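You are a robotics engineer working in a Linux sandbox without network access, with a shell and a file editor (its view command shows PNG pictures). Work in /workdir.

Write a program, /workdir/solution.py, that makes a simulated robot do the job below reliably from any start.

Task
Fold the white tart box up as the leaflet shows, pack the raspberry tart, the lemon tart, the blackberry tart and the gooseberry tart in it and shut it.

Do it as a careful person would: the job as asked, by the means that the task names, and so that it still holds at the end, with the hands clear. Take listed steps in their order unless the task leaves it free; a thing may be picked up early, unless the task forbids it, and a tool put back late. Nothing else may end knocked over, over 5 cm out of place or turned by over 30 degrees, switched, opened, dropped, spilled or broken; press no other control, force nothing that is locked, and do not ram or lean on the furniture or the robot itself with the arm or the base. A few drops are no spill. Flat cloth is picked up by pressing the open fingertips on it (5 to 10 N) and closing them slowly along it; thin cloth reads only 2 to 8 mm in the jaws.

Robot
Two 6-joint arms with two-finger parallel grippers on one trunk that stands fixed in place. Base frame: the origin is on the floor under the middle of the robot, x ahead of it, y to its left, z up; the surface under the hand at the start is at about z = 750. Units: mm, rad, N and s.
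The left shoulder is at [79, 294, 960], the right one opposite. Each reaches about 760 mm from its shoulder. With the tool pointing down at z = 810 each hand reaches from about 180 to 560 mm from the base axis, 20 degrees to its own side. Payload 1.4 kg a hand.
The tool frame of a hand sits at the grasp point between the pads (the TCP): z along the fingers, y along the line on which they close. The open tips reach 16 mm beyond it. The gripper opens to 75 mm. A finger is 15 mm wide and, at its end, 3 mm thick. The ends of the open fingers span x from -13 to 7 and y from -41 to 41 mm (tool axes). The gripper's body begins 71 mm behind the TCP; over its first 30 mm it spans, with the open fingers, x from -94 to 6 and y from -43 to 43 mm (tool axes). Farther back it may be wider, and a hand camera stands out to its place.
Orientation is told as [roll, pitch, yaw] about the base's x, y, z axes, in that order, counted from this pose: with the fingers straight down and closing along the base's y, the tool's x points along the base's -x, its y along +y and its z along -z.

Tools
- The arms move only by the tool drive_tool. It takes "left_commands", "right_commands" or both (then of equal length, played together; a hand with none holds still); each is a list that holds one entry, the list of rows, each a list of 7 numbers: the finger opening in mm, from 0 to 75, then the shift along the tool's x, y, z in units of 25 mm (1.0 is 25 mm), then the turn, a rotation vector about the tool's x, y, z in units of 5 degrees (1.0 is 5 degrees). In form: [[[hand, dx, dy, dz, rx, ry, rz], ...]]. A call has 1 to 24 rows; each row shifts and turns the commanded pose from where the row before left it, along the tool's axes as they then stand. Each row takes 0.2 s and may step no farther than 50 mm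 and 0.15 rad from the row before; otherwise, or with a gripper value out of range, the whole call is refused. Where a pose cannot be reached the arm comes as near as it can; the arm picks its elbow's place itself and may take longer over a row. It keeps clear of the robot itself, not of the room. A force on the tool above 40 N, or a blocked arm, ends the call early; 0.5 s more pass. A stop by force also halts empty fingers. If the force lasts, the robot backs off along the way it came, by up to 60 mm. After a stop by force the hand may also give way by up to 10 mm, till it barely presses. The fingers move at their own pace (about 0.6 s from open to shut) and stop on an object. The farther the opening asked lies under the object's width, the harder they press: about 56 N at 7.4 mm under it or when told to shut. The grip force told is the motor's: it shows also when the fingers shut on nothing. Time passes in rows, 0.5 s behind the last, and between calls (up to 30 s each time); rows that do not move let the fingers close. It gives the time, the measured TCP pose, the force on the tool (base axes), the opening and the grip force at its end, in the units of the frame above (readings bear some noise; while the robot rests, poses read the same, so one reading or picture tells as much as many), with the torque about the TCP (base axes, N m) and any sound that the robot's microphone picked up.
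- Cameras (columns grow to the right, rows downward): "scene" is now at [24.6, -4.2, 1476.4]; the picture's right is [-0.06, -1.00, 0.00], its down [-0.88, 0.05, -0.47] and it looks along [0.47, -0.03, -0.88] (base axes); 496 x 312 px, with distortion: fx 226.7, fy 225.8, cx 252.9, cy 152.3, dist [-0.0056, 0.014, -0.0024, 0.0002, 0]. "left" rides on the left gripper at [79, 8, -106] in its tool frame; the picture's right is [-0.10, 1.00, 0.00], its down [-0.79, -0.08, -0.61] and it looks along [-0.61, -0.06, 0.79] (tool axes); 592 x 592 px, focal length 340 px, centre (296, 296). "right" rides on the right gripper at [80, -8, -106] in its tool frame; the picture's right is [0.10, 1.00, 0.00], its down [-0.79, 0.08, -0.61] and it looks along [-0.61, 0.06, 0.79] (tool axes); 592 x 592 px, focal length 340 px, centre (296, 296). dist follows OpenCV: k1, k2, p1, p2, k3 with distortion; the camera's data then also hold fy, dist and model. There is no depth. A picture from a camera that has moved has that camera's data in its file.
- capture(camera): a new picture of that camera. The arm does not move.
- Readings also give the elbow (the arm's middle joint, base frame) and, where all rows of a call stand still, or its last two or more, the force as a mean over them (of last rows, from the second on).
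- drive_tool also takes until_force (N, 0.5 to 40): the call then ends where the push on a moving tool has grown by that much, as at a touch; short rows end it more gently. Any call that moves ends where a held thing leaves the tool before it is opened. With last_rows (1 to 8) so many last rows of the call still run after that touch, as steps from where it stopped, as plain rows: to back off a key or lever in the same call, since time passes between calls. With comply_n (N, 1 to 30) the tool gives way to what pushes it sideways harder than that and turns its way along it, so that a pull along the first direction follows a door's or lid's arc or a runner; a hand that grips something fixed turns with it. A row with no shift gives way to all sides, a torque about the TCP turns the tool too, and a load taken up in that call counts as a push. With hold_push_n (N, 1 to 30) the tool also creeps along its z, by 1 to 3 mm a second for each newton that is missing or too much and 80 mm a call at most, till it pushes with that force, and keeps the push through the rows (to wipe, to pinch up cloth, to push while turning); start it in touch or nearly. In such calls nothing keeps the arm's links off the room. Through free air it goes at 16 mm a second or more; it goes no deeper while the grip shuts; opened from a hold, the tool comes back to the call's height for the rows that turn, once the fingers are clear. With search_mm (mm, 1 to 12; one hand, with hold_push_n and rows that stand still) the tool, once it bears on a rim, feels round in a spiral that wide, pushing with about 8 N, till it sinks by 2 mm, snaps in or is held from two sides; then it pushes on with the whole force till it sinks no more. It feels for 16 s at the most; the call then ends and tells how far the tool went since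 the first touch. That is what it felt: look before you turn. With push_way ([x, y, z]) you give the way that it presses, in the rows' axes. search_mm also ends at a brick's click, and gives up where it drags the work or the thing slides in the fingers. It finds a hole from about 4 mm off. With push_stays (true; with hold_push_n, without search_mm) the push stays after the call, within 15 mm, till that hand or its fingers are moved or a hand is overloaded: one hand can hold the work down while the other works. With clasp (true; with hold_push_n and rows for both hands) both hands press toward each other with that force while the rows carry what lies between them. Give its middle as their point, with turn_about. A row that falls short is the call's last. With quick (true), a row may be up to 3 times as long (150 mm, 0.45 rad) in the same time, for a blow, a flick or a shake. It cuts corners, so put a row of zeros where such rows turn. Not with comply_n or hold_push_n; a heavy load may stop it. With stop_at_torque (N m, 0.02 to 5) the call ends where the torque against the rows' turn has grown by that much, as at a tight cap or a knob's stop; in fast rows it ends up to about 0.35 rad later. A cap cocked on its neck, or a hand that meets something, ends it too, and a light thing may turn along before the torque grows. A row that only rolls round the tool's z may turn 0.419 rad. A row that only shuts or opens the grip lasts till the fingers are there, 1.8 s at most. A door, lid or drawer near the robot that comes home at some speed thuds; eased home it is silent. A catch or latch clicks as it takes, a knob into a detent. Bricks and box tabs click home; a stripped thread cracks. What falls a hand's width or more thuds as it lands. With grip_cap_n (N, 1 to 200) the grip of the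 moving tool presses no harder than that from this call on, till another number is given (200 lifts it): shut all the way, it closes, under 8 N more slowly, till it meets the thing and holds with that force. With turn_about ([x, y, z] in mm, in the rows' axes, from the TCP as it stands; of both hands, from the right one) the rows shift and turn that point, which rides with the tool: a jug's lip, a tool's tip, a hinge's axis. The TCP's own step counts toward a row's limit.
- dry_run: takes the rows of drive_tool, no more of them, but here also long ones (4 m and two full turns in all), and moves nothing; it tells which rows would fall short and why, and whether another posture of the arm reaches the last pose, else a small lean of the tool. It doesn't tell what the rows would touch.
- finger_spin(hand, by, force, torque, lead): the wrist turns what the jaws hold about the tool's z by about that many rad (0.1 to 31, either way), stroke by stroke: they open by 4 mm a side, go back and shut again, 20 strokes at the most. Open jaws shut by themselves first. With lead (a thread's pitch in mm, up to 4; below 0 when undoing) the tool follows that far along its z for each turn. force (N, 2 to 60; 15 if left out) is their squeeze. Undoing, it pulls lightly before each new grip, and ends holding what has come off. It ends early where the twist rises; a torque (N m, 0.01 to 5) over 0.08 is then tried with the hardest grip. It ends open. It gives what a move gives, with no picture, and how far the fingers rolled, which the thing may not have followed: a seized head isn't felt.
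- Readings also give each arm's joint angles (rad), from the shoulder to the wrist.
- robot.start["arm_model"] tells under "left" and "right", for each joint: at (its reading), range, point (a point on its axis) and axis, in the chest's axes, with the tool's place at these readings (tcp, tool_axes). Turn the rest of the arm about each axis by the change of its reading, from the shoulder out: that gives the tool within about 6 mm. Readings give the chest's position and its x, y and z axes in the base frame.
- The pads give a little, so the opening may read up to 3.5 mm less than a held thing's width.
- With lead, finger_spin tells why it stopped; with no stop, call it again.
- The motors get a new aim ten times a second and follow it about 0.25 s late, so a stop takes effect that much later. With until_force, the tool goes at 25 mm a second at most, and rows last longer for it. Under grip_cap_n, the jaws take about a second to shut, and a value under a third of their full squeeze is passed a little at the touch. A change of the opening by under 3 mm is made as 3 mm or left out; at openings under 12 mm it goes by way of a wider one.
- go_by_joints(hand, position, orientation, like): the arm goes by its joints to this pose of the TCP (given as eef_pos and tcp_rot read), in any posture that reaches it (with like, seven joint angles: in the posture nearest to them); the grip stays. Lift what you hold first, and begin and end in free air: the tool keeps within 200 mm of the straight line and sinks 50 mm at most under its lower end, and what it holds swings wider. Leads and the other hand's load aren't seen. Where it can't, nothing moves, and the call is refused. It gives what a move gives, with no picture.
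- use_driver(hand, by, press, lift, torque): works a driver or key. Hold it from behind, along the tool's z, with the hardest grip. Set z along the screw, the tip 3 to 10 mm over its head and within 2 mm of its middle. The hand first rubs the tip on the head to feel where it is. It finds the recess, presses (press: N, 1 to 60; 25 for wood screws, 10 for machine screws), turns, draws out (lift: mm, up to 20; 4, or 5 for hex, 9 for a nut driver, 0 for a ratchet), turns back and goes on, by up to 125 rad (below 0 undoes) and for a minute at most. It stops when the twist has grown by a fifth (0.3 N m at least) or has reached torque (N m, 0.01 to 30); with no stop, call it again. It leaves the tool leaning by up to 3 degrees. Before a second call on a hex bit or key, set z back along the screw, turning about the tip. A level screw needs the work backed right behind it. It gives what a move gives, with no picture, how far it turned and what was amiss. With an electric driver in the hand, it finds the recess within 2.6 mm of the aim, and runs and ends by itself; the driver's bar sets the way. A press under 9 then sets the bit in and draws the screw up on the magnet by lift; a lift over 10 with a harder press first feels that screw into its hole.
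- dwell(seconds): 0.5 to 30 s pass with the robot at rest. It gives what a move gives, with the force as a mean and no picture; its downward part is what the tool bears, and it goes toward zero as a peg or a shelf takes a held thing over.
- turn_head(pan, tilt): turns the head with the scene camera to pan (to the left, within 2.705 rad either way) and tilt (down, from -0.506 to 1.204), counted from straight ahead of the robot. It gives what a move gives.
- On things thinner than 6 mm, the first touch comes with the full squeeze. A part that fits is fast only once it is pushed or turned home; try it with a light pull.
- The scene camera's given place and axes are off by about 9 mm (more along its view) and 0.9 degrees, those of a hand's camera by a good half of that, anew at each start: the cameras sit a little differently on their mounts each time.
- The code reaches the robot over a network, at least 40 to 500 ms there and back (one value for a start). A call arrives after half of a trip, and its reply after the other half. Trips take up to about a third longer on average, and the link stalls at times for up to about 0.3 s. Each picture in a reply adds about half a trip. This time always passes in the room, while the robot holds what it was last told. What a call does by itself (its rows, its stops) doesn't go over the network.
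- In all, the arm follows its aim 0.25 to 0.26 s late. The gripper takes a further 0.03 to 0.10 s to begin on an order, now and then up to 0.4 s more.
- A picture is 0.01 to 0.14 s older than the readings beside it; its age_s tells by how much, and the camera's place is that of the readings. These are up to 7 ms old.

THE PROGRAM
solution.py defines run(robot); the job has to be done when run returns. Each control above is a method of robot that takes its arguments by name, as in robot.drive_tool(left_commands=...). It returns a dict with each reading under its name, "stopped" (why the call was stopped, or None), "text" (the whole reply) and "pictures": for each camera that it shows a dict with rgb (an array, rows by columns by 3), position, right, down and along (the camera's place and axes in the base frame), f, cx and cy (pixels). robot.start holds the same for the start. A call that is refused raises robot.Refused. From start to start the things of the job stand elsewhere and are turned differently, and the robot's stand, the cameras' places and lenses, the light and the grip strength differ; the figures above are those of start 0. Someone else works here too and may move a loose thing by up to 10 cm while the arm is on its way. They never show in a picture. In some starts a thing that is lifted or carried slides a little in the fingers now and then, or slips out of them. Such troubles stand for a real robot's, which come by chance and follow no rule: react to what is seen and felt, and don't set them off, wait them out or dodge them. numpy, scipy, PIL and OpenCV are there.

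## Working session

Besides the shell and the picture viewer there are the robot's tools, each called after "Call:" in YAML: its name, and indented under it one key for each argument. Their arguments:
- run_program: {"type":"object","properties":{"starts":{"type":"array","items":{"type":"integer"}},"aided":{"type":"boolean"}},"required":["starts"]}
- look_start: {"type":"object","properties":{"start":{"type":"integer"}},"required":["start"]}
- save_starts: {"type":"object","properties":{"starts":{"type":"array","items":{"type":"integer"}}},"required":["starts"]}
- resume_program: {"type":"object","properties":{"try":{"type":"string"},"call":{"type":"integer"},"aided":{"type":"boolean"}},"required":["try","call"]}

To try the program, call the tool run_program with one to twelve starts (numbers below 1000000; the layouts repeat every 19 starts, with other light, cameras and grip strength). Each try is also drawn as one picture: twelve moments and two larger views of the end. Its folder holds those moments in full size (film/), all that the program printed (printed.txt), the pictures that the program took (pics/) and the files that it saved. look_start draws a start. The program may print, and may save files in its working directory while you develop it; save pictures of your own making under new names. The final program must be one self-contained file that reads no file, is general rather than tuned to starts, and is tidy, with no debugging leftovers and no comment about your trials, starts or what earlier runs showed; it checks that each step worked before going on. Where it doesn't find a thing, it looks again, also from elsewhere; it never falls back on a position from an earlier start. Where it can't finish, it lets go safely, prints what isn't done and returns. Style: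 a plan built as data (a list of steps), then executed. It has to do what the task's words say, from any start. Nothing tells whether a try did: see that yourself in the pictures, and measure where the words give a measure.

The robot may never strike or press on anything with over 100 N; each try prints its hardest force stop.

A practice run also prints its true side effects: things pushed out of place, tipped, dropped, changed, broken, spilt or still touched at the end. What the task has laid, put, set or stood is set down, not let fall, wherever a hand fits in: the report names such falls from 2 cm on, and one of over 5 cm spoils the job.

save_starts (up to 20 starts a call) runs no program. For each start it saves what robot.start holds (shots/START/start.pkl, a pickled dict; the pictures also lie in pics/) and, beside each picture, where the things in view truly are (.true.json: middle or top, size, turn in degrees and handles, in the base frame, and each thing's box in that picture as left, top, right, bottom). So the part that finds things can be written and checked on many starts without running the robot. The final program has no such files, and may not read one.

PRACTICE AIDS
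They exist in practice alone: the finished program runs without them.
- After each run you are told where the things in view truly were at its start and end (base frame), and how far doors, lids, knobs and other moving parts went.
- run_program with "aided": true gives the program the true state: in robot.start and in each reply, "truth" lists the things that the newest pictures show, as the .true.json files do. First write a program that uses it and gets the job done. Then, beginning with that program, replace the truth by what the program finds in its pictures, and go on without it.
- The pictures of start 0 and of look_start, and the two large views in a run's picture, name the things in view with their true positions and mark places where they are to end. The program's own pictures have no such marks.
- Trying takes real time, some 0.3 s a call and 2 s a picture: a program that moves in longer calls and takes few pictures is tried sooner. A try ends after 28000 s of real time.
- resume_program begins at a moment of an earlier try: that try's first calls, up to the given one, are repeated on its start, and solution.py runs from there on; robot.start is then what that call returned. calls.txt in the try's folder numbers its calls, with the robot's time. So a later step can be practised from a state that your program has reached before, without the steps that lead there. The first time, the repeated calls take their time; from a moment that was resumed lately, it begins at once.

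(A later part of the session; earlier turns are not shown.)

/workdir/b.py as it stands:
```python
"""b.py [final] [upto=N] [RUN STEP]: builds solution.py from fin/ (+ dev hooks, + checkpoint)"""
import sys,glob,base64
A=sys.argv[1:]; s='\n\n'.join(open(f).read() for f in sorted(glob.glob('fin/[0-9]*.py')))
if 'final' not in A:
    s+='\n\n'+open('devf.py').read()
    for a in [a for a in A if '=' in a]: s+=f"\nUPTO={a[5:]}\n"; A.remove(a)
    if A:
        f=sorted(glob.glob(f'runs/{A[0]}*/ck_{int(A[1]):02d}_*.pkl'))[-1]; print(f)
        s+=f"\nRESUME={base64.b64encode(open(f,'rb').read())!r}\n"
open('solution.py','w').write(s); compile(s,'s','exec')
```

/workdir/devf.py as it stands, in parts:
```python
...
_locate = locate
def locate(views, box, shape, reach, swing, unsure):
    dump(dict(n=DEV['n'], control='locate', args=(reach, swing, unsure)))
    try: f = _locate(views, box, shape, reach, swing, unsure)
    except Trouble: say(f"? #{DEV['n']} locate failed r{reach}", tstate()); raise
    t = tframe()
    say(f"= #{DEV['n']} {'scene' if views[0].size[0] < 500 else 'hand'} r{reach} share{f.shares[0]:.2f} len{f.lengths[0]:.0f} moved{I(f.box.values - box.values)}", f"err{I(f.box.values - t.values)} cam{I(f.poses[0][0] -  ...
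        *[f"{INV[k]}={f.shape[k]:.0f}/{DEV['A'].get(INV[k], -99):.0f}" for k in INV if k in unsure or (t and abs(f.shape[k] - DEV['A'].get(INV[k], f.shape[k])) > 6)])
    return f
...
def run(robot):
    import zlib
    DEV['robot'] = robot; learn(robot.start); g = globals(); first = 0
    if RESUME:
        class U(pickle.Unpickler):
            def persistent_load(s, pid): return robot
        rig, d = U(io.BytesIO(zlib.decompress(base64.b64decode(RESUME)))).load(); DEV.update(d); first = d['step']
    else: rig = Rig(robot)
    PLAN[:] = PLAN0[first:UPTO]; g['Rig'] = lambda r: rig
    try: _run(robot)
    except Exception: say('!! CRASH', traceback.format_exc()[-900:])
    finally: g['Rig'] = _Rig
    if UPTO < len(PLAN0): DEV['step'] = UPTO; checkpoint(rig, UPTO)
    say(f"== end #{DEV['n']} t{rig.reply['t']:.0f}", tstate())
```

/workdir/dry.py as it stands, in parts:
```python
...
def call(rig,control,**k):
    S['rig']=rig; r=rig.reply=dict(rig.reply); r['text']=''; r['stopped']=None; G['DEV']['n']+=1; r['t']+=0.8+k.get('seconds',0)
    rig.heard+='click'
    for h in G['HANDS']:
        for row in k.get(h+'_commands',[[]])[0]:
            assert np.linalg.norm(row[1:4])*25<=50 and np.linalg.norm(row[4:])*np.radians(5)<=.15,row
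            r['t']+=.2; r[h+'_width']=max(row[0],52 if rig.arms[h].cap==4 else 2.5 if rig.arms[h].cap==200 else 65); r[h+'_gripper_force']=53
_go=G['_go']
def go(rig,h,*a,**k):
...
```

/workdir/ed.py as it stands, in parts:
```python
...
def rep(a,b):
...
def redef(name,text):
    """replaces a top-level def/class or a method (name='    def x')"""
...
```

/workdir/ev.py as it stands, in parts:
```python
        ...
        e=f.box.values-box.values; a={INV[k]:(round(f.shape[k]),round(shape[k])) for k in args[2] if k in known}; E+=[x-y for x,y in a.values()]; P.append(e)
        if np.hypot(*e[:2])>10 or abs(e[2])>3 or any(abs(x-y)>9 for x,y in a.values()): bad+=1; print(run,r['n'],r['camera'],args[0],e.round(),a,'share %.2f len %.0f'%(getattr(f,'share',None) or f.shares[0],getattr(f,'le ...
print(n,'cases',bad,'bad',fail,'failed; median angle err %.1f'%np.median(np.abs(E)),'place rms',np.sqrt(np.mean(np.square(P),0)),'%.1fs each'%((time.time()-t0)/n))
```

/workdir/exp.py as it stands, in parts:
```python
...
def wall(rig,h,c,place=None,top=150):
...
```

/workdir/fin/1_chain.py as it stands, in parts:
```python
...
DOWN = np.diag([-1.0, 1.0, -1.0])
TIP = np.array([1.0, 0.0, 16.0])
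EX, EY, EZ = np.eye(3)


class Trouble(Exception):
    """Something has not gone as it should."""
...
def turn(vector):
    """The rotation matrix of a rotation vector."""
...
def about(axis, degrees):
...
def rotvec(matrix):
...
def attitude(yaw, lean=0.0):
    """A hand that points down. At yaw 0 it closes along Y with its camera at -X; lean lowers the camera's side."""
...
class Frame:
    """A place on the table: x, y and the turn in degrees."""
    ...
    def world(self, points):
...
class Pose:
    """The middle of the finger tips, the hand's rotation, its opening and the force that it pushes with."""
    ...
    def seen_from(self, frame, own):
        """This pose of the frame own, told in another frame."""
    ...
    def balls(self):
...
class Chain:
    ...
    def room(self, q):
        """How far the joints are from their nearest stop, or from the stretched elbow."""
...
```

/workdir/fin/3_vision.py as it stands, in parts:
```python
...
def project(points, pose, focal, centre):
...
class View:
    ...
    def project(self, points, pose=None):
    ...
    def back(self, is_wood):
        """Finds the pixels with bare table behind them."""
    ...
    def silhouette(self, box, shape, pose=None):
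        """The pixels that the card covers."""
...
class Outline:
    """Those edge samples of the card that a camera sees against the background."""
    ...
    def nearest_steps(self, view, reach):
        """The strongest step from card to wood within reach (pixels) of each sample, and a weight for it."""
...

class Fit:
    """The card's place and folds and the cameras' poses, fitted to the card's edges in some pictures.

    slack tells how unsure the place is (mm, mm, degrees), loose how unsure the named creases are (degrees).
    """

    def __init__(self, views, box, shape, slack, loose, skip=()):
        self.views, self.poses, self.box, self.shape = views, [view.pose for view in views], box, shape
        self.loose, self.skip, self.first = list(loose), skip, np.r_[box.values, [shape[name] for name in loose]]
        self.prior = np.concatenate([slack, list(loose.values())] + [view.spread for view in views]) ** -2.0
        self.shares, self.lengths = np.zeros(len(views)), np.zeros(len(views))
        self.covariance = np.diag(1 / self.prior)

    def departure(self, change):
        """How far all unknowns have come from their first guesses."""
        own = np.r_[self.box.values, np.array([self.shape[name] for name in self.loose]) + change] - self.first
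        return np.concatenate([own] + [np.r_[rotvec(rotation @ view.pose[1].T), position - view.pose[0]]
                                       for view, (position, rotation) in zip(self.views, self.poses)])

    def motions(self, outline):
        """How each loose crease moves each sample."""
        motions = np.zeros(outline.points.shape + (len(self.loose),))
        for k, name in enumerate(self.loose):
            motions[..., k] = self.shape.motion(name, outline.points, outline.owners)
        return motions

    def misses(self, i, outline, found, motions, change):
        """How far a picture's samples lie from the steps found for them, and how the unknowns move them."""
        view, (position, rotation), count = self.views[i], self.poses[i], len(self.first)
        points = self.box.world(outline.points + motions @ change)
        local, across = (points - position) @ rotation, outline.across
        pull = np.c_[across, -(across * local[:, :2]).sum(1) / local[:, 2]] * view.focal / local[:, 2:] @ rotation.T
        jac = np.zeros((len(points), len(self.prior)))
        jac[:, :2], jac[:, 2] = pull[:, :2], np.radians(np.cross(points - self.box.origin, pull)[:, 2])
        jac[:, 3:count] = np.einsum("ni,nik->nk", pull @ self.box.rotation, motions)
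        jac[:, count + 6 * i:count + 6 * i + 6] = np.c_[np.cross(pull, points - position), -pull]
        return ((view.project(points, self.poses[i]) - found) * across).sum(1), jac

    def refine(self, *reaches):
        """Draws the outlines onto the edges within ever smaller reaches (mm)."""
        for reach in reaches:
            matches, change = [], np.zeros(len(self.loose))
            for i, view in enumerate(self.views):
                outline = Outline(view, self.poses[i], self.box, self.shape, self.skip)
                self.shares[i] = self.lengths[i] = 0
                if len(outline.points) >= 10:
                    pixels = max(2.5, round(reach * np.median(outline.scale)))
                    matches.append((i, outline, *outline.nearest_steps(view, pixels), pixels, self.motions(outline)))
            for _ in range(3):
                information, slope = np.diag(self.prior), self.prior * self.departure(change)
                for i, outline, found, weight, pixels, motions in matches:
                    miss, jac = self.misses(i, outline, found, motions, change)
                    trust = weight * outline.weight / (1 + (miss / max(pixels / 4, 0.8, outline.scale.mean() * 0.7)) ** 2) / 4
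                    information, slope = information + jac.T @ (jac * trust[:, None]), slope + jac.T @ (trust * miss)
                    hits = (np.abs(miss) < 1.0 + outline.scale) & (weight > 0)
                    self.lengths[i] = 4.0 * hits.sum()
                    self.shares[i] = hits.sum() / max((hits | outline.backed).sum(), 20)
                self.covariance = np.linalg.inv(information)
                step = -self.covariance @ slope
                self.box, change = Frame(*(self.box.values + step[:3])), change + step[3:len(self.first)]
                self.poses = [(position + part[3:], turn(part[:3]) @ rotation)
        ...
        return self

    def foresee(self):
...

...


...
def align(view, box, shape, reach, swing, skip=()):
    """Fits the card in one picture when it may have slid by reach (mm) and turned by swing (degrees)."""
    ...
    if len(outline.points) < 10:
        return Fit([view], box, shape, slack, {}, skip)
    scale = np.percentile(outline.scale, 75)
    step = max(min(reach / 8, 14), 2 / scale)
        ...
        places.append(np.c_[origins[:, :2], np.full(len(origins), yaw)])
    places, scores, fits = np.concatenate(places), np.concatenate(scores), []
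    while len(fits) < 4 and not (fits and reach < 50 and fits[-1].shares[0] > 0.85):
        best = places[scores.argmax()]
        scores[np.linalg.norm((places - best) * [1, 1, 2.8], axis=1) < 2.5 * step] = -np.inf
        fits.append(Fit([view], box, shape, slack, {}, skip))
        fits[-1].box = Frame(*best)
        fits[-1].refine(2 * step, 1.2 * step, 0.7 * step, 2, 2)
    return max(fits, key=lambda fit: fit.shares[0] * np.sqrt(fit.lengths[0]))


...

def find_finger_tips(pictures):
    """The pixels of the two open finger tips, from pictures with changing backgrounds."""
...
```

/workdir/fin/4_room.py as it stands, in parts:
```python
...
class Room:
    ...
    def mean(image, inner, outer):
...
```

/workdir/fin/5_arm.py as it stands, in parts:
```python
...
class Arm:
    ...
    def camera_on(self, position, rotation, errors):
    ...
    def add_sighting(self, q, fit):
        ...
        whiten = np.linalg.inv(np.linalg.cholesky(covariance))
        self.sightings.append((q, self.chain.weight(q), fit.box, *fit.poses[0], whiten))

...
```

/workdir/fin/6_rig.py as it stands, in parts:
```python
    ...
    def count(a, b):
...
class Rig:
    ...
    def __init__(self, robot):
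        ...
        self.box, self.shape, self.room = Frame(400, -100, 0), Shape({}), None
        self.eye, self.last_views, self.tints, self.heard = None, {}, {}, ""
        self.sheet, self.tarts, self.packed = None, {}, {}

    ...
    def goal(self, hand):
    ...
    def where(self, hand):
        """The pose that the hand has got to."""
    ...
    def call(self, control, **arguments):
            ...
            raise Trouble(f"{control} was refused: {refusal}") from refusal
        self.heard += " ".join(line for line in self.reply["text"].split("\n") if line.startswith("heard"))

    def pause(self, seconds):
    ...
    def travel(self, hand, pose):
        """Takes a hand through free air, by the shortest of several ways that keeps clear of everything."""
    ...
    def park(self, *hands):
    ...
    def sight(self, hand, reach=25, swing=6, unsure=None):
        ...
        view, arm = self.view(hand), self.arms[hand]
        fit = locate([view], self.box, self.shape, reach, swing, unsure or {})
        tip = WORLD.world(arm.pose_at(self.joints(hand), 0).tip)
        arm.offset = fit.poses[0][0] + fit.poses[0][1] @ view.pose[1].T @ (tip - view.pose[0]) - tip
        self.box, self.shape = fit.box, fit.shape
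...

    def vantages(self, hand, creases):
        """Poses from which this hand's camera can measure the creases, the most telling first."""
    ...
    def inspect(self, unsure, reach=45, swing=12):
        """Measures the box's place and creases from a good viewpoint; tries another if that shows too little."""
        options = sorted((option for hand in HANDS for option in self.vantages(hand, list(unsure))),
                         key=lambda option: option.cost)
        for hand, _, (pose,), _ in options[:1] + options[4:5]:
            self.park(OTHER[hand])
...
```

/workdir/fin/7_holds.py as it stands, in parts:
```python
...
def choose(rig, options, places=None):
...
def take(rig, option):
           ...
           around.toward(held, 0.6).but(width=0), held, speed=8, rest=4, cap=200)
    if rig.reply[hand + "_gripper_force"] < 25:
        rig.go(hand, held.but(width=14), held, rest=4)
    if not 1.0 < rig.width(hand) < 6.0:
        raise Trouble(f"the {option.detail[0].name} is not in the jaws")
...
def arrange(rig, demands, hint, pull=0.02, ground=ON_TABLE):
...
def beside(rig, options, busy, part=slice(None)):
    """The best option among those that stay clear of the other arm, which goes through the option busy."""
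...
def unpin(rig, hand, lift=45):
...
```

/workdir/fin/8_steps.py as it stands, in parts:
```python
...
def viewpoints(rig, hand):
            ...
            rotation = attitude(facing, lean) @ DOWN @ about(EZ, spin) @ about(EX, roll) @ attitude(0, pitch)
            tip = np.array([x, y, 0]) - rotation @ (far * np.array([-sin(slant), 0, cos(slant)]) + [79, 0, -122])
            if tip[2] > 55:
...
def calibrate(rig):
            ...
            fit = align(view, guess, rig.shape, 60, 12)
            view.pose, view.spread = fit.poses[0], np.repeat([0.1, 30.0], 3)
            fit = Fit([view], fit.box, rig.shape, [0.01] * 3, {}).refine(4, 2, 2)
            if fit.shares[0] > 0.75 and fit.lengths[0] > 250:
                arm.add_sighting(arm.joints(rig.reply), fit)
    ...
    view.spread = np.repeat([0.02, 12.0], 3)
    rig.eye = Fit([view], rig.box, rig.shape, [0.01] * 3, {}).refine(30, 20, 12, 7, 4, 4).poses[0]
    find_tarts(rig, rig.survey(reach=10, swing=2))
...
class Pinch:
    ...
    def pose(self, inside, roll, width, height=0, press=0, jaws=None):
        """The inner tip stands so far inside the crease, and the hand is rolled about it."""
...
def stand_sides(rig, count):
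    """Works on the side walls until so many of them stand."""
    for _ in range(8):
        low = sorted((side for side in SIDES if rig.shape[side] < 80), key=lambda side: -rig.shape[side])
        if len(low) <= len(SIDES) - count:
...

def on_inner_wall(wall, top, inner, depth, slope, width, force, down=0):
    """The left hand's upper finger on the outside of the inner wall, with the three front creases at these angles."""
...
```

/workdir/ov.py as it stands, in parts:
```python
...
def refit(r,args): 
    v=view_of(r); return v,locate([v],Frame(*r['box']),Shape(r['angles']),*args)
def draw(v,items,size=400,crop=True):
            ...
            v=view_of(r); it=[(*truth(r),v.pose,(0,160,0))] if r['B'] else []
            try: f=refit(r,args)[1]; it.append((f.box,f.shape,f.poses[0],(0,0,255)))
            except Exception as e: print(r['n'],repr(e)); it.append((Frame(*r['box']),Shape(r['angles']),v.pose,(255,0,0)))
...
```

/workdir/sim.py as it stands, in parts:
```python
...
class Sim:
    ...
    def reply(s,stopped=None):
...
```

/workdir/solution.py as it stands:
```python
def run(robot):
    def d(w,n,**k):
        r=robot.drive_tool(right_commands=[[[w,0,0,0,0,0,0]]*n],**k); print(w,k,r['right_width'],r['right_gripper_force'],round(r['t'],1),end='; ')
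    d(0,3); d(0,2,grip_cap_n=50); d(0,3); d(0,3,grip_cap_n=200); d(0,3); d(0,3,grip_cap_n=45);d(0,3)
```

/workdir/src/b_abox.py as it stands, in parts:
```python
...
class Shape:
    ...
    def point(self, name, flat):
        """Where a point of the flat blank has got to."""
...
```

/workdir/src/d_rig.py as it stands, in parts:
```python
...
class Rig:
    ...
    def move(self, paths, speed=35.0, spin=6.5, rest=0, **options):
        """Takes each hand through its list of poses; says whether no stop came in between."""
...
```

```bash
cd /workdir; cp -r fin fin_087; python3 - <<'E'
from ed import *
redef('class Fit','''
class Fit:
    """The card's place and folds and the camera's pose, fitted to the card's edges in a picture.

    slack tells how unsure the place is (mm, mm, degrees), loose how unsure the named creases are (degrees).
    """

    def __init__(self, view, box, shape, slack, loose=(), skip=()):
        self.view, self.pose, self.box, self.shape = view, view.pose, box, shape
        self.loose, self.skip = dict(loose), skip
        self.first = np.r_[box.values, [shape[name] for name in self.loose]]
        self.prior = np.r_[slack, list(self.loose.values()), view.spread] ** -2.0
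        self.covariance, self.share, self.length = np.diag(1 / self.prior), 0.0, 0.0

    def support(self):
        """The length of outline that is seen, less what should be seen and isn't and less for a far move."""
        moved = self.departure(0)[:3] ** 2 @ self.prior[:3]
        return self.length * (2.5 - 1.5 / max(self.share, 0.1)) - 40 * moved

    def departure(self, change):
        """How far all unknowns have come from their first guesses."""
        own = np.r_[self.box.values, np.array([self.shape[name] for name in self.loose]) + change] - self.first
        return np.r_[own, rotvec(self.pose[1] @ self.view.pose[1].T), self.pose[0] - self.view.pose[0]]

    def motions(self, outline):
        """How each loose crease moves each sample."""
        motions = np.zeros(outline.points.shape + (len(self.loose),))
        for k, name in enumerate(self.loose):
            motions[..., k] = self.shape.motion(name, outline.points, outline.owners)
        return motions

    def misses(self, outline, found, motions, change):
        """How far the samples lie from the steps found for them, and how the unknowns move them."""
        (position, rotation), across = self.pose, outline.across
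        points = self.box.world(outline.points + motions @ change)
        local = (points - position) @ rotation
        pull = np.c_[across, -(across * local[:, :2]).sum(1) / local[:, 2]] / local[:, 2:] @ rotation.T
        pull *= self.view.focal
        jac = np.c_[pull[:, :2], np.radians(np.cross(points - self.box.origin, pull)[:, 2]),
                    np.einsum("ni,nik->nk", pull @ self.box.rotation, motions),
                    np.cross(pull, points - position), -pull]
        return ((self.view.project(points, self.pose) - found) * across).sum(1), jac

    def refine(self, *reaches):
        """Draws the outline onto the edges within ever smaller reaches (mm)."""
        for reach in reaches:
            outline = Outline(self.view, self.pose, self.box, self.shape, self.skip)
            if len(outline.points) < 10:
                self.share = self.length = 0.0
                break
            pixels = max(2.5, round(reach * np.median(outline.scale)))
            found, weight = outline.nearest_steps(self.view, pixels)
            motions, change = self.motions(outline), np.zeros(len(self.loose))
            for _ in range(3):
                miss, jac = self.misses(outline, found, motions, change)
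                trust = weight * outline.weight / (4 + 4 * (miss / max(pixels / 4, 0.8, outline.scale.mean() * 0.7)) ** 2)
                self.covariance = np.linalg.inv(np.diag(self.prior) + jac.T @ (jac * trust[:, None]))
                step = -self.covariance @ (self.prior * self.departure(change) + jac.T @ (trust * miss))
                self.box, change = Frame(*(self.box.values + step[:3])), change + step[3:-6]
                self.pose = self.pose[0] + step[-3:], turn(step[-6:-3]) @ self.pose[1]
            hits = (np.abs(miss) < 1.0 + outline.scale) & (weight > 0)
            self.length, self.share = 4.0 * hits.sum(), hits.sum() / max((hits | outline.backed).sum(), 20)
            self.shape = self.shape.but({name: self.shape[name] + more for name, more in zip(self.loose, change)})
        return self

    def foresee(self):
        """How unsure the place (mm) and creases (degrees) would stay after this picture, and the outline's length."""
        outline = Outline(self.view, self.pose, self.box, self.shape)
        jac = self.misses(outline, outline.pixels, self.motions(outline), np.zeros(len(self.loose)))[1]
        weight = outline.weight * outline.backed
        information = np.diag(self.prior) + jac.T @ (jac * weight[:, None]) / 16
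        return np.sqrt(np.diag(np.linalg.inv(information))[:-6]), 4 * weight.sum()

    def likely(self, shape, name, angles):
        """The three of these angles of a crease at which the card covers more card and less wood than nearby."""
        view = self.view
        votes = np.clip((view.tone - 0.45) * 5, -1, 1) * ~(view.hidden | view.dark)
        votes = np.where(view.backed, votes, np.minimum(votes, 0))
        totals = np.array([votes[view.silhouette(self.box, shape.but({name: angle}), self.pose)].sum()
                           for angle in angles])
        peaks = np.flatnonzero((totals >= np.r_[totals[1:], -np.inf]) & (totals > np.r_[-np.inf, totals[:-1]]))
        return angles[peaks[np.argsort(-totals[peaks])[:3]]]
''')
rep('''        return Fit([view], box, shape, slack, {}, skip)
''','''        return Fit(view, box, shape, slack, skip=skip)
''')
rep('''    places, scores, fits = np.concatenate(places), np.concatenate(scores), []
    while len(fits) < 4 and not (fits and reach < 50 and fits[-1].shares[0] > 0.85):
''','''    places, scores = np.concatenate(places), np.concatenate(scores)
    fits = [Fit(view, box, shape, slack, skip=skip).refine(8, 5, 3, 2, 2)]
    while len(fits) < 5 and not (len(fits) > 1 and reach < 50 and fits[-1].share > 0.85):
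''')
rep('''        fits.append(Fit([view], box, shape, slack, {}, skip))
''','''        fits.append(Fit(view, box, shape, slack, skip=skip))
''')
rep('''    return max(fits, key=lambda fit: fit.shares[0] * np.sqrt(fit.lengths[0]))
''','''    return max(fits, key=Fit.support)
''')
redef('def locate','''
def locate(view, box, shape, reach, swing, unsure):
    """Fits the card in a picture; unsure gives the range of angles for creases that may be anywhere."""
    loose = {name: 2.0 for name in PANELS if shape[name] != 0} | dict.fromkeys(unsure, 8.0)
    skip = {kin for name in unsure for kin in family(name)}
    rough = max((align(view, box, shape, reach, swing, left_out) for left_out in [(), skip][:1 + bool(skip)]),
                key=Fit.support)

    def attempt(guess):
        fit = Fit(view, box, guess, [reach, reach, swing], loose)
        fit.box, fit.pose = rough.box, rough.pose
        return fit.refine(7, 5, 3, 2, 2)

    best = attempt(shape)
    for name, (low, high) in unsure.items():
        angles = rough.likely(best.shape, name, np.arange(low, high + 1, 4.0))
        rivals = [attempt(best.shape.but({name: angle})) for angle in angles if abs(angle - best.shape[name]) > 5]
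        best = max([best] + rivals, key=lambda fit: fit.support() - 1.5 * abs(fit.shape[name] - shape[name]))
    if best.share < 0.7 or best.length < 160:
        raise Trouble("the box is not where it should be")
    return best
''')
rep("self.sightings.append((q, self.chain.weight(q), fit.box, *fit.poses[0], whiten))","self.sightings.append((q, self.chain.weight(q), fit.box, *fit.pose, whiten))")
rep("fit = locate([view], self.box, self.shape, reach, swing, unsure or {})\n        tip","fit = locate(view, self.box, self.shape, reach, swing, unsure or {})\n        tip")
rep("arm.offset = fit.poses[0][0] + fit.poses[0][1] @","arm.offset = fit.pose[0] + fit.pose[1] @")
rep("fit = locate([view], self.box,","fit = locate(view, self.box,")
rep("view.pose, view.spread = fit.poses[0], np.repeat","view.pose, view.spread = fit.pose, np.repeat")
rep("fit = Fit([view], fit.box, rig.shape, [0.01] * 3, {}).refine(4, 2, 2)\n            if fit.shares[0] > 0.75 and fit.lengths[0] > 250:","fit = Fit(view, fit.box, rig.shape, [0.01] * 3).refine(4, 2, 2)\n            if fit.share > 0.75 and fit.length > 250:")
rep("Fit([view], rig.box, rig.shape, [0.01] * 3, {}).refine(30, 20, 12, 7, 4, 4).poses[0]","Fit(view, rig.box, rig.shape, [0.01] * 3).refine(30, 20, 12, 7, 4, 4).pose")
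for f in ('devf.py','ov.py','ev.py'):
    s=open(f).read()
    for a,b in (('def locate(views,','def locate(view,'),('_locate(views,','_locate(view,'),('views[0]','view'),("getattr(f,'share',None) or f.shares[0]",'f.share'),("getattr(f,'length',None) or f.lengths[0]",'f.length'),('f.shares[0]','f.share'),('f.lengths[0]','f.length'),('f.poses[0]','f.pose'),('locate([v],','locate(v,')): s=s.replace(a,b)
    open(f,'w').write(s)
E
python3 ev.py 086 087
```

```text
086_start14 155 right 20 [ 2. -3. -0.] {'FS': (99, 89), 'NS': (17, 15)} share 0.88 len 388
087_start14 57 scene 140 [-1. -1. -1.] {'FS': (61, 13), 'NS': (0, 0)} share 0.99 len 1068
087_start14 59 left fail 20 ['far side', 'near side']
087_start14 85 scene 140 [-1. -1. -1.] {'FS': (54, 20), 'NS': (2, 0)} share 1.00 len 1024
087_start14 87 left fail 20 ['far side', 'near side']
087_start14 210 right 25 [10. -1.  1.] {} share 0.87 len 284
087_start14 253 left fail 15 []
087_start14 289 scene 140 [-1. -2.  0.] {'FW': (89, 90), 'WT': (0, 76), 'IW': (0, 103)} share 0.72 len 1468
087_start14 292 left 20 [ 7. -1. -0.] {'FW': (88, 90), 'WT': (7, 76), 'IW': (1, 103)} share 0.99 len 740
087_start14 337 scene 140 [-4. -1. -0.] {'FW': (89, 90), 'WT': (6, 81), 'IW': (93, 98)} share 0.76 len 1516
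087_start14 340 left 20 [ 6. -1. -1.] {'FW': (88, 90), 'WT': (7, 81), 'IW': (1, 98)} share 0.98 len 736
087_start14 385 scene 140 [-2. -1.  0.] {'FW': (91, 90), 'WT': (-1, 81), 'IW': (0, 98)} share 0.73 len 1560
087_start14 388 left 20 [ 7. -1. -0.] {'FW': (89, 90), 'WT': (7, 81), 'IW': (1, 98)} share 0.96 len 684
087_start14 433 scene 140 [-3. -0. -0.] {'FW': (91, 90), 'WT': (7, 81), 'IW': (1, 98)} share 0.73 len 1548
087_start14 435 left 20 [ 6. -2. -1.] {'FW': (89, 90), 'WT': (6, 81), 'IW': (0, 98)} share 0.94 len 720
85 cases 12 bad 3 failed; median angle err 2.0 place rms [3.6 2.3 0.5] 0.2s each
```

```bash
cd /workdir; python3 - <<'E'
from ed import *
redef('    def vantages','''
    def vantages(self, hand, unsure):
        """Poses from which this hand's camera can measure the unsure creases, each with the doubt that it leaves."""
        target = np.mean([self.shape.point(name, PANELS[name].hinge) for name in unsure] + [np.zeros(3)], 0)
        options, arm, rated = [], self.arms[hand], []
        for yaw, (lean, slant), far in product(range(0, 360, 30), ((-10, 40), (5, 22), (10, 35), (30, 20)), (310, 400)):
            rotation = attitude(yaw, lean)
            pose = Pose(target - rotation @ (far * np.array([-sin(slant), 0, cos(slant)]) + CAMERA), rotation, 75)
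            if self.shape.gap(pose.balls()) > 25:
                options.append(Option(hand, 0, [pose]))
        for option, comfort in zip(options, self.comfort([self.box], options)[0]):
            if comfort > 8:
                view, pose = copy(self.last_views[hand]), option.poses[0].seen_from(WORLD, self.box)
                view.pose = arm.camera_on(WORLD.world(pose.tip) - pose.rotation @ TIP, pose.rotation, arm.errors)
                view.back(self.room.is_wood)
                view.dark = view.hidden
                doubts, length = Fit(view, self.box, self.shape, [30, 30, 8], dict.fromkeys(unsure, 10.0)).foresee()
                cost = doubts[2:].sum() + doubts[:2].sum() / 4 + 1500 / (length + 1)
                rated.append(Option(hand, cost + np.linalg.norm(pose.tip - arm.goal.tip) / 400, option.poses, view))
        return [option._replace(cost=option.cost + ambiguity(option.detail, self.box, self.shape, unsure))
                for option in sorted(rated, key=lambda option: option.cost)[:12]]
''')
rep("self.vantages(hand, list(unsure))","self.vantages(hand, unsure)")
rep("options[:1] + options[4:5]","options[:1] + options[3:4]")
rep('''def find_finger_tips''','''def ambiguity(view, box, shape, unsure):
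    """How easily the creases' angles may be taken for quite other ones in this view."""
    own, total = view.silhouette(box, shape), 0.0
    pixel = (np.linalg.norm(box.origin - view.pose[0]) / view.focal) ** 2
    for name, (low, high) in unsure.items():
        others = [view.silhouette(box, shape.but({name: angle})) for angle in np.arange(low, high + 1, 12)
                  if abs(angle - shape[name]) > 15]
        areas = [((other != own) & view.backed & ~view.hidden).sum() * pixel for other in others]
        total += 1500 / (min(areas, default=np.inf) + 200)
    return total


def find_finger_tips''')
rep("cos(slant)]) + [79, 0, -122])","cos(slant)]) + CAMERA)")
rep("TIP = np.array([1.0, 0.0, 16.0])\n","TIP = np.array([1.0, 0.0, 16.0])\nCAMERA = np.array([79.0, 0.0, -122.0])\n")
rep('''    if rig.reply[hand + "_gripper_force"] < 25:
        rig.go(hand, held.but(width=14), held, rest=4)
''','''    for squeeze in (45, 34):
        if rig.reply[hand + "_gripper_force"] < 30:
            rig.go(hand, held, rest=3, cap=squeeze)
''')
rep("    for _ in range(8):\n        low","    for _ in range(10):\n        low")
E
sed -i 's/2.5 if rig.arms\[h\].cap==200 else 65/2.5 if rig.arms[h].cap>30 else 65/' dry.py; grep -n "def hem" -A48 fin/8_steps.py | tail -36
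```

```text
292-    work = Option("left", 0, approach + soften + close + [pinched, pinched.but(shift=70 * EZ)])
293-    spots = [Pose((0, -45, CARD), about(EX, lean) @ attitude(yaw)) for yaw in range(0, 360, 45) for lean in (0, 15, 30)]
294-    pins = [Option("right", np.degrees(np.arccos(-spot.rotation[2, 2])) / 5, [spot.but(shift=75 * EZ), spot]) for spot in spots]
295-    arrange(rig, [[work], pins], (380, -185, -10), 0.08)
296-    rig.park("left")
297-    pin(rig, beside(rig, pins, work), 12)
298-    rig.travel("left", approach[0])
299-    rig.glance("left")
300-    rig.go("left", approach[1], soften[0], speed=8)
301-    for pose in soften[1:]:
302-        rig.go("left", pose, speed=4, cap=200)
303-    rig.pause(7)
304-    free = soften[-1].but(push=np.zeros(3))
305-    rig.go("left", free, free.but(shift=(0, 15, 25)), free.but(shift=(0, 45, 40)), speed=6)
306-    rig.go("left", close[0].but(shift=(0, 10, 25)), close[0], speed=8)
307-    rig.heard = ""
308-    for pose in close[1:]:
309-        rig.go("left", pose, speed=4)
310-    rig.pause(2)
311-    rig.go("left", pinched, speed=2)
312-    rig.go("left", pinched.but(width=0), rest=4)
313-    rig.pause(2)
314-    for squeeze in (25, 15, 10, 7, 5):
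315-        rig.go("left", pinched.but(width=0), rest=5, cap=squeeze)
316-    rig.go("left", pinched.but(width=16), rest=2, cap=200)
317-    rig.go("left", pinched.but(width=60), rest=2)
318-    rig.go("left", pinched.but(width=60, shift=80 * EZ), speed=12)
319-    unpin(rig, "right", 80)
320-    if "click" not in rig.heard:
321-        raise Trouble("the tabs have not clicked")
322-    rig.shape = rig.shape.but({"front wall": 90, "wall top": 81, "inner wall": 99, "far front ear": 90, "near front ear": 90}
323-                              | dict.fromkeys(SIDES, 89))
324-
325-
326-# ---------------------------------------------------------------- the lid's wings and flap
327-
```

```bash
cd /workdir; python3 - <<'E'
from ed import *
redef('def hem','''
def softening(wall):
    """The shut fingers raise the front wall, bend the wall top over the ears and draw it back to bend it further."""
    poses = [on_inner_wall(*row) for row in (
        (wall - 10, 0, 0, 22, 50, 0, 0), (wall + 8, 1, 1, 24, 50, 0, 1), (68, 3, 3, 28, 50, 0, 2),
        (90, 6, 5, 30, 50, 0, 2), (90, 32, 10, 30, 45, 0, 2), (88, 58, 12, 28, 40, 0, 2),
        (80, 80, 10, 26, 35, 0, 0, 4), (65, 95, 7, 26, 35, 0, 0, 5), (50, 106, 4, 26, 35, 0, 0, 6),
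        (38, 114, 2, 26, 35, 0, 0, 6))]
    return [poses[0].but(shift=(0, 35, 60)), poses[0].but(shift=(0, 30, 12))] + poses


def closing():
    """The upper finger turns the inner wall down while the lower one comes to back the front wall."""
    poses = [on_inner_wall(*row) for row in (
        (38, 58, 2, 32, 35, 30, 0), (60, 70, 3, 32, 35, 40, 1), (78, 80, 5, 32, 30, 55, 2), (86, 90, 10, 32, 25, 60, 4),
        (88, 90, 30, 32, 20, 60, 5), (90, 90, 55, 32, 10, 50, 5, 1.5), (90, 90, 75, 32, 0, 36, 5, 1.5),
        (90, 90, 90, 32, -3, 26, 5, 1.5))]
    return [poses[0].but(shift=(0, 10, 25))] + poses


def seat_tabs(rig, pinched):
    """Pinches the double wall and eases the grip so that the tabs sink; presses its top if they have not clicked."""
    rig.go("left", pinched, speed=2)
    rig.go("left", pinched.but(width=0), rest=4)
    rig.pause(2)
    for squeeze in (25, 15, 10, 7, 5):
        rig.go("left", pinched.but(width=0), rest=5, cap=squeeze)
    rig.go("left", pinched.but(width=16), rest=2, cap=200)
    rig.go("left", pinched.but(width=60), rest=2)
    rig.go("left", pinched.but(width=60, shift=55 * EZ), speed=12)
    if rig.clicks < 2:
        top = pinched.but(tip=(0, 88, 51), width=4)
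        rig.go("left", top.but(shift=12 * EZ), rest=3)
        rig.go("left", top, *(top.but(push=(0, sideways, -10)) for sideways in (0, 3, -3, 3, 0)), top, speed=4)
    rig.go("left", pinched.but(width=60, shift=80 * EZ), speed=12)


def hem(rig):
    """Turns the wall top and the inner wall over the ears and pinches them down until both tabs click."""
    soften, close = softening(min(rig.shape["front wall"], 50)), closing()
    pinched = close[-1].but(tip=(0, 88, 18), width=12, push=np.zeros(3))
    work = Option("left", 0, soften + close + [pinched, pinched.but(shift=70 * EZ)])
    spots = [Pose((0, -45, CARD), about(EX, lean) @ attitude(yaw)) for yaw in range(0, 360, 45) for lean in (0, 15, 30)]
    pins = [Option("right", 40 * (1 + spot.rotation[2, 2]), [spot.but(shift=75 * EZ), spot]) for spot in spots]
    arrange(rig, [[work], pins], (380, -185, -10), 0.08)
    rig.park("left")
    pin(rig, beside(rig, pins, work), 12)
    if rig.shape["front wall"] > 75:
        rig.travel("left", pinched.but(width=50, shift=60 * EZ))
        rig.go("left", pinched.but(width=50), speed=8, cap=200)
    else:
        if rig.shape["wall top"] < 35:
            rig.travel("left", soften[0])
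            rig.go("left", *soften[1:3], speed=8, cap=200)
            rig.go("left", *soften[3:], speed=4)
            rig.pause(7)
            free = soften[-1].but(push=np.zeros(3))
            rig.go("left", free, free.but(shift=(0, 15, 25)), free.but(shift=(0, 45, 40)), speed=6)
            rig.shape = rig.shape.but({"front wall": 48, "wall top": 60})
        else:
            rig.travel("left", close[0].but(shift=(0, 20, 20)))
        rig.go("left", *close[:2], speed=8, cap=200)
        rig.go("left", *close[2:], speed=4)
        rig.pause(2)
    rig.shape = rig.shape.but(dict.fromkeys(("front wall", "far front ear", "near front ear", *SIDES), 89.5)
                              | {"wall top": 81, "inner wall": 99})
    seat_tabs(rig, pinched)
    unpin(rig, "right", 80)
    if rig.clicks < 2:
        raise Trouble("the tabs have not both clicked")
''')
rep('''self.heard = None, {}, {}, ""''','''self.clicks = None, {}, {}, 0''')
rep('''        self.heard += " ".join(line for line in self.reply["text"].split("\\n") if line.startswith("heard"))''',
'''        self.clicks += sum(line.count("click") for line in self.reply["text"].split("\\n") if line.startswith("heard"))''')
rep('''def on_inner_wall(wall, top, inner, depth, slope, width, force, down=0):''','''def on_inner_wall(wall, top, inner, depth, slope, width, force, down=0):''')
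s=open('dry.py').read().replace("rig.heard+='click'","rig.clicks=2"); open('dry.py','w').write(s)
s=open('devf.py').read().replace("DEV.update(d); first","DEV.update(d); rig.__dict__.setdefault('clicks', 0); first"); open('devf.py','w').write(s)
E
python3 dry.py 087 2 8 | tail -5; python3 b.py 087 6
```

```text
* best_place [380,-185,6]->[380,-100,-10] hint(380, -100, -10) worth[19] space42
* take_side_to right comfort21 cost1 near side al0 lean20 f-1
!! The box is folded, packed and shut.
== end #205 t614
 cpu 11
runs/087_start14/ck_06_240.pkl
```

Call:
resume_program:
  try: "087_start14"
  call: 240
  aided: true

```text
start 14: the program ran to its end; ended at 898 s after 95 calls; force stops 0; side effects: none; picture: runs/089_start14/film.png
truly, at the start (base frame, mm): white tart box middle [350.0, -206.0, 751.0], turned 161.0 degrees; raspberry tart middle [378.0, 179.0, 763.0], turned -114.0 degrees; white tart box inside top [349.0, -208.0, 753.0], turned 161.0 degrees; lemon tart middle [343.0, 100.0, 763.0], turned -114.0 degrees; blackberry tart middle [456.0, 145.0, 763.0], turned -114.0 degrees; gooseberry tart middle [422.0, 66.0, 763.0], turned -114.0 degrees; small baking sheet middle [400.0, 123.0, 755.0], turned -114.0 degrees; white tart box right front ear middle [284.0, -59.0, 751.0], turned to -0.0 degrees (shut 90.0, open 0.0); white tart box right side middle [245.0, -170.0, 751.0], turned to 0.0 degrees (shut 90.0, open 0.0); white tart box front wall middle [388.0, -96.0, 751.0], turned to -0.0 degrees (shut 90.0, open 0.0); white tart box wall top middle [397.0, -70.0, 751.0], turned to -0.0 degrees (shut 90.0, open 0.0); white tart box inner wall middle [406.0, -44.0, 751.0], turned to 0.0 degrees (shut 90.0, open 0.0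); white tart box right back ear middle [207.0, -279.0, 751.0], turned to 0.0 degrees (shut 90.0, open 0.0); white tart box left front ear middle [493.0, -131.0, 751.0], turned to -0.0 degrees (shut 90.0, open 0.0); white tart box left side middle [455.0, -242.0, 751.0], turned to 0.0 degrees (shut 90.0, open 0.0); white tart box back wall middle [312.0, -316.0, 751.0], turned to -0.0 degrees (shut 90.0, open 0.0)
truly, at the end (base frame, mm): white tart box middle [372.0, -113.0, 751.0], turned 170.0 degrees; raspberry tart middle [378.0, 179.0, 763.0], turned -114.0 degrees; white tart box inside top [372.0, -115.0, 753.0], turned 170.0 degrees; lemon tart middle [343.0, 100.0, 763.0], turned -114.0 degrees; blackberry tart middle [456.0, 145.0, 763.0], turned -114.0 degrees; gooseberry tart middle [422.0, 66.0, 763.0], turned -114.0 degrees; white tart box lid flap middle [313.0, -440.0, 784.0], turned to 0.3 degrees (shut 90.0, open 0.0); white tart box right lid wing middle [232.0, -321.0, 769.0], turned to 0.9 degrees (shut 90.0, open 0.0); white tart box lid middle [332.0, -336.0, 769.0], turned to 3.4 degrees (shut 90.0, open 0.0); white tart box left lid wing middle [431.0, -357.0, 769.0], turned to 0.1 degrees (shut 90.0, open 0.0); white tart box right back ear middle [297.0, -194.0, 776.0], turned to 81.8 degrees (shut 90.0, open 0.0); white tart box back wall middle [351.0, -228.0, 754.0], turned to 5.1 degrees (shut 90.0, open 0.0); white tart box left back ear middle [415.0, -219.0, 777.0], turned to 73.7 degrees (shut 90.0, open 0.0); white tart box right side middle [287.0, -98.0, 776.0], turned to 89.9 degrees (shut 90.0, open 0.0); small baking sheet middle [400.0, 123.0, 755.0], turned -114.0 degrees; white tart box left side middle [458.0, -129.0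, 776.0], turned to 88.8 degrees (shut 90.0, open 0.0)
truly, parts that move: white tart box right front ear turns from 90 (shut) to 0 (open) degrees: -0 at the start, -29.8 to 137.5 on the way, 89.6 at the end; white tart box right side turns from 90 (shut) to 0 (open) degrees: 0 at the start, 0 to 148.7 on the way, 89.9 at the end; white tart box front wall turns from 90 (shut) to 0 (open) degrees: -0 at the start, -1.6 to 90.6 on the way, 89.4 at the end; white tart box wall top turns from 90 (shut) to 0 (open) degrees: -0 at the start, -0.2 to 102.9 on the way, 84.8 at the end; white tart box inner wall turns from 90 (shut) to 0 (open) degrees: 0 at the start, 0 to 111.8 on the way, 94.4 at the end; white tart box right back ear turns from 90 (shut) to 0 (open) degrees: 0 at the start, -30.4 to 139.8 on the way, 81.8 at the end; white tart box left front ear turns from 90 (shut) to 0 (open) degrees: -0 at the start, -29.7 to 139.2 on the way, 89.9 at the end; white tart box left side turns from 90 (shut) to 0 (open) degrees: 0 at the start, 0 to 148.7 on the way, 88.8 at the end
Not done: raise the back wall; fold the flap in; start the near wing; fold the near wing in; start the far wing; fold the far wing in; pack the raspberry tart; pack the lemon tart; pack the blackberry tart; pack the gooseberry tart; shut the lid
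```

```bash
cd /workdir; cat > S <<'E'
#!/bin/bash
# S RUN [from to]: summary log (no moves)
./N $1 ${2:-0} ${3:-9999} | grep -vE '^#[0-9]+ [lr] g|^\* (beside|choose.*side al)' | awk '!/^= .* r(12|15|25|40) / || /err\[-?[0-9][0-9]|,-?[0-9][0-9],|=[0-9]/' | sed -E 's/ cam\[[^ ]*//; s/ hint\([^)]*\)//; s/ \(the readings.*//'
E
chmod +x S; ./S 089
```

```text
== 6 lock the inner wall #240 t620 B[370,-278,6] FBe74 FFe81 FS83 FW42 NBe81 NFe85 NS88
* best_place [374,-277,5]->[380,-185,-10] worth[20,20] space63
= #242 hand r25 share0.90 len252 moved[-2,-5,1] err[2,-4,0] FS=90/83 FBe=82/74
= #248 hand r40 share0.88 len236 moved[1,0,0] err[3,-5,0] FS=90/83 FBe=82/74
#257 dwell FS90 FW50 IW9 NS90 WT103
#262 dwell
#265 dwell
!#275 heard: click, click
== 7 raise the back wall #277 t716
* best_place [381,-185,-10]->[380,-100,-10] worth[19] space42
= #280 hand r25 share0.92 len304 moved[4,3,0] err[7,-4,-1] FBe=82/74 WT=81/93 IW=99/86
* take_side_to right comfort21 cost1 near side al0 lean20 f-1
#287 dwell B[355,-217,-8]z812 BW22 FBe81 NS89
= #292 hand r45 share0.89 len680 moved[-3,-28,0] err[6,-6,0] FBe=81/74 IW=99/92 BW=8/5
* best_place [377,-128,-10]->[380,-100,-10] worth[19] space42
= #294 hand r25 share0.89 len324 moved[2,1,0] err[8,-5,0] FBe=81/74 WT=81/87 IW=99/92
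* take_side_to right comfort21 cost1 near side al0 lean20 f-1
#301 dwell B[353,-218,-8]z813 BW22 FBe80
= #306 hand r45 share0.91 len720 moved[-1,-23,0] err[7,-7,0] FBe=81/74 BW=7/5
* best_place [379,-123,-10]->[380,-100,-10] worth[19] space42
= #308 hand r25 share0.91 len316 moved[1,2,0] err[8,-5,0] FBe=81/74
* take_side_to right comfort21 cost1 near side al0 lean20 f-1
#315 dwell B[354,-216,-8]z814 BW22 FBe80 FS89
= #320 hand r45 share0.94 len712 moved[-2,-25,0] err[7,-8,0] FBe=80/74 BW=8/5
* best_place [378,-125,-10]->[380,-100,-10] worth[19] space42
= #322 hand r25 share0.91 len312 moved[1,2,0] err[8,-6,0] FBe=80/74
* take_side_to right comfort21 cost1 near side al0 lean20 f-1
#329 dwell B[354,-215,-8]z814 FBe80 FS89
= #334 hand r45 share0.73 len552 moved[-3,-21,0] err[5,-8,0] FBe=80/74 BW=12/5
!! Not done: raise the back wall; fold the flap in; start the near wing; fold the near wing in; start the far wing; fold the far wing in; pack the ras
== end #335 t898
```

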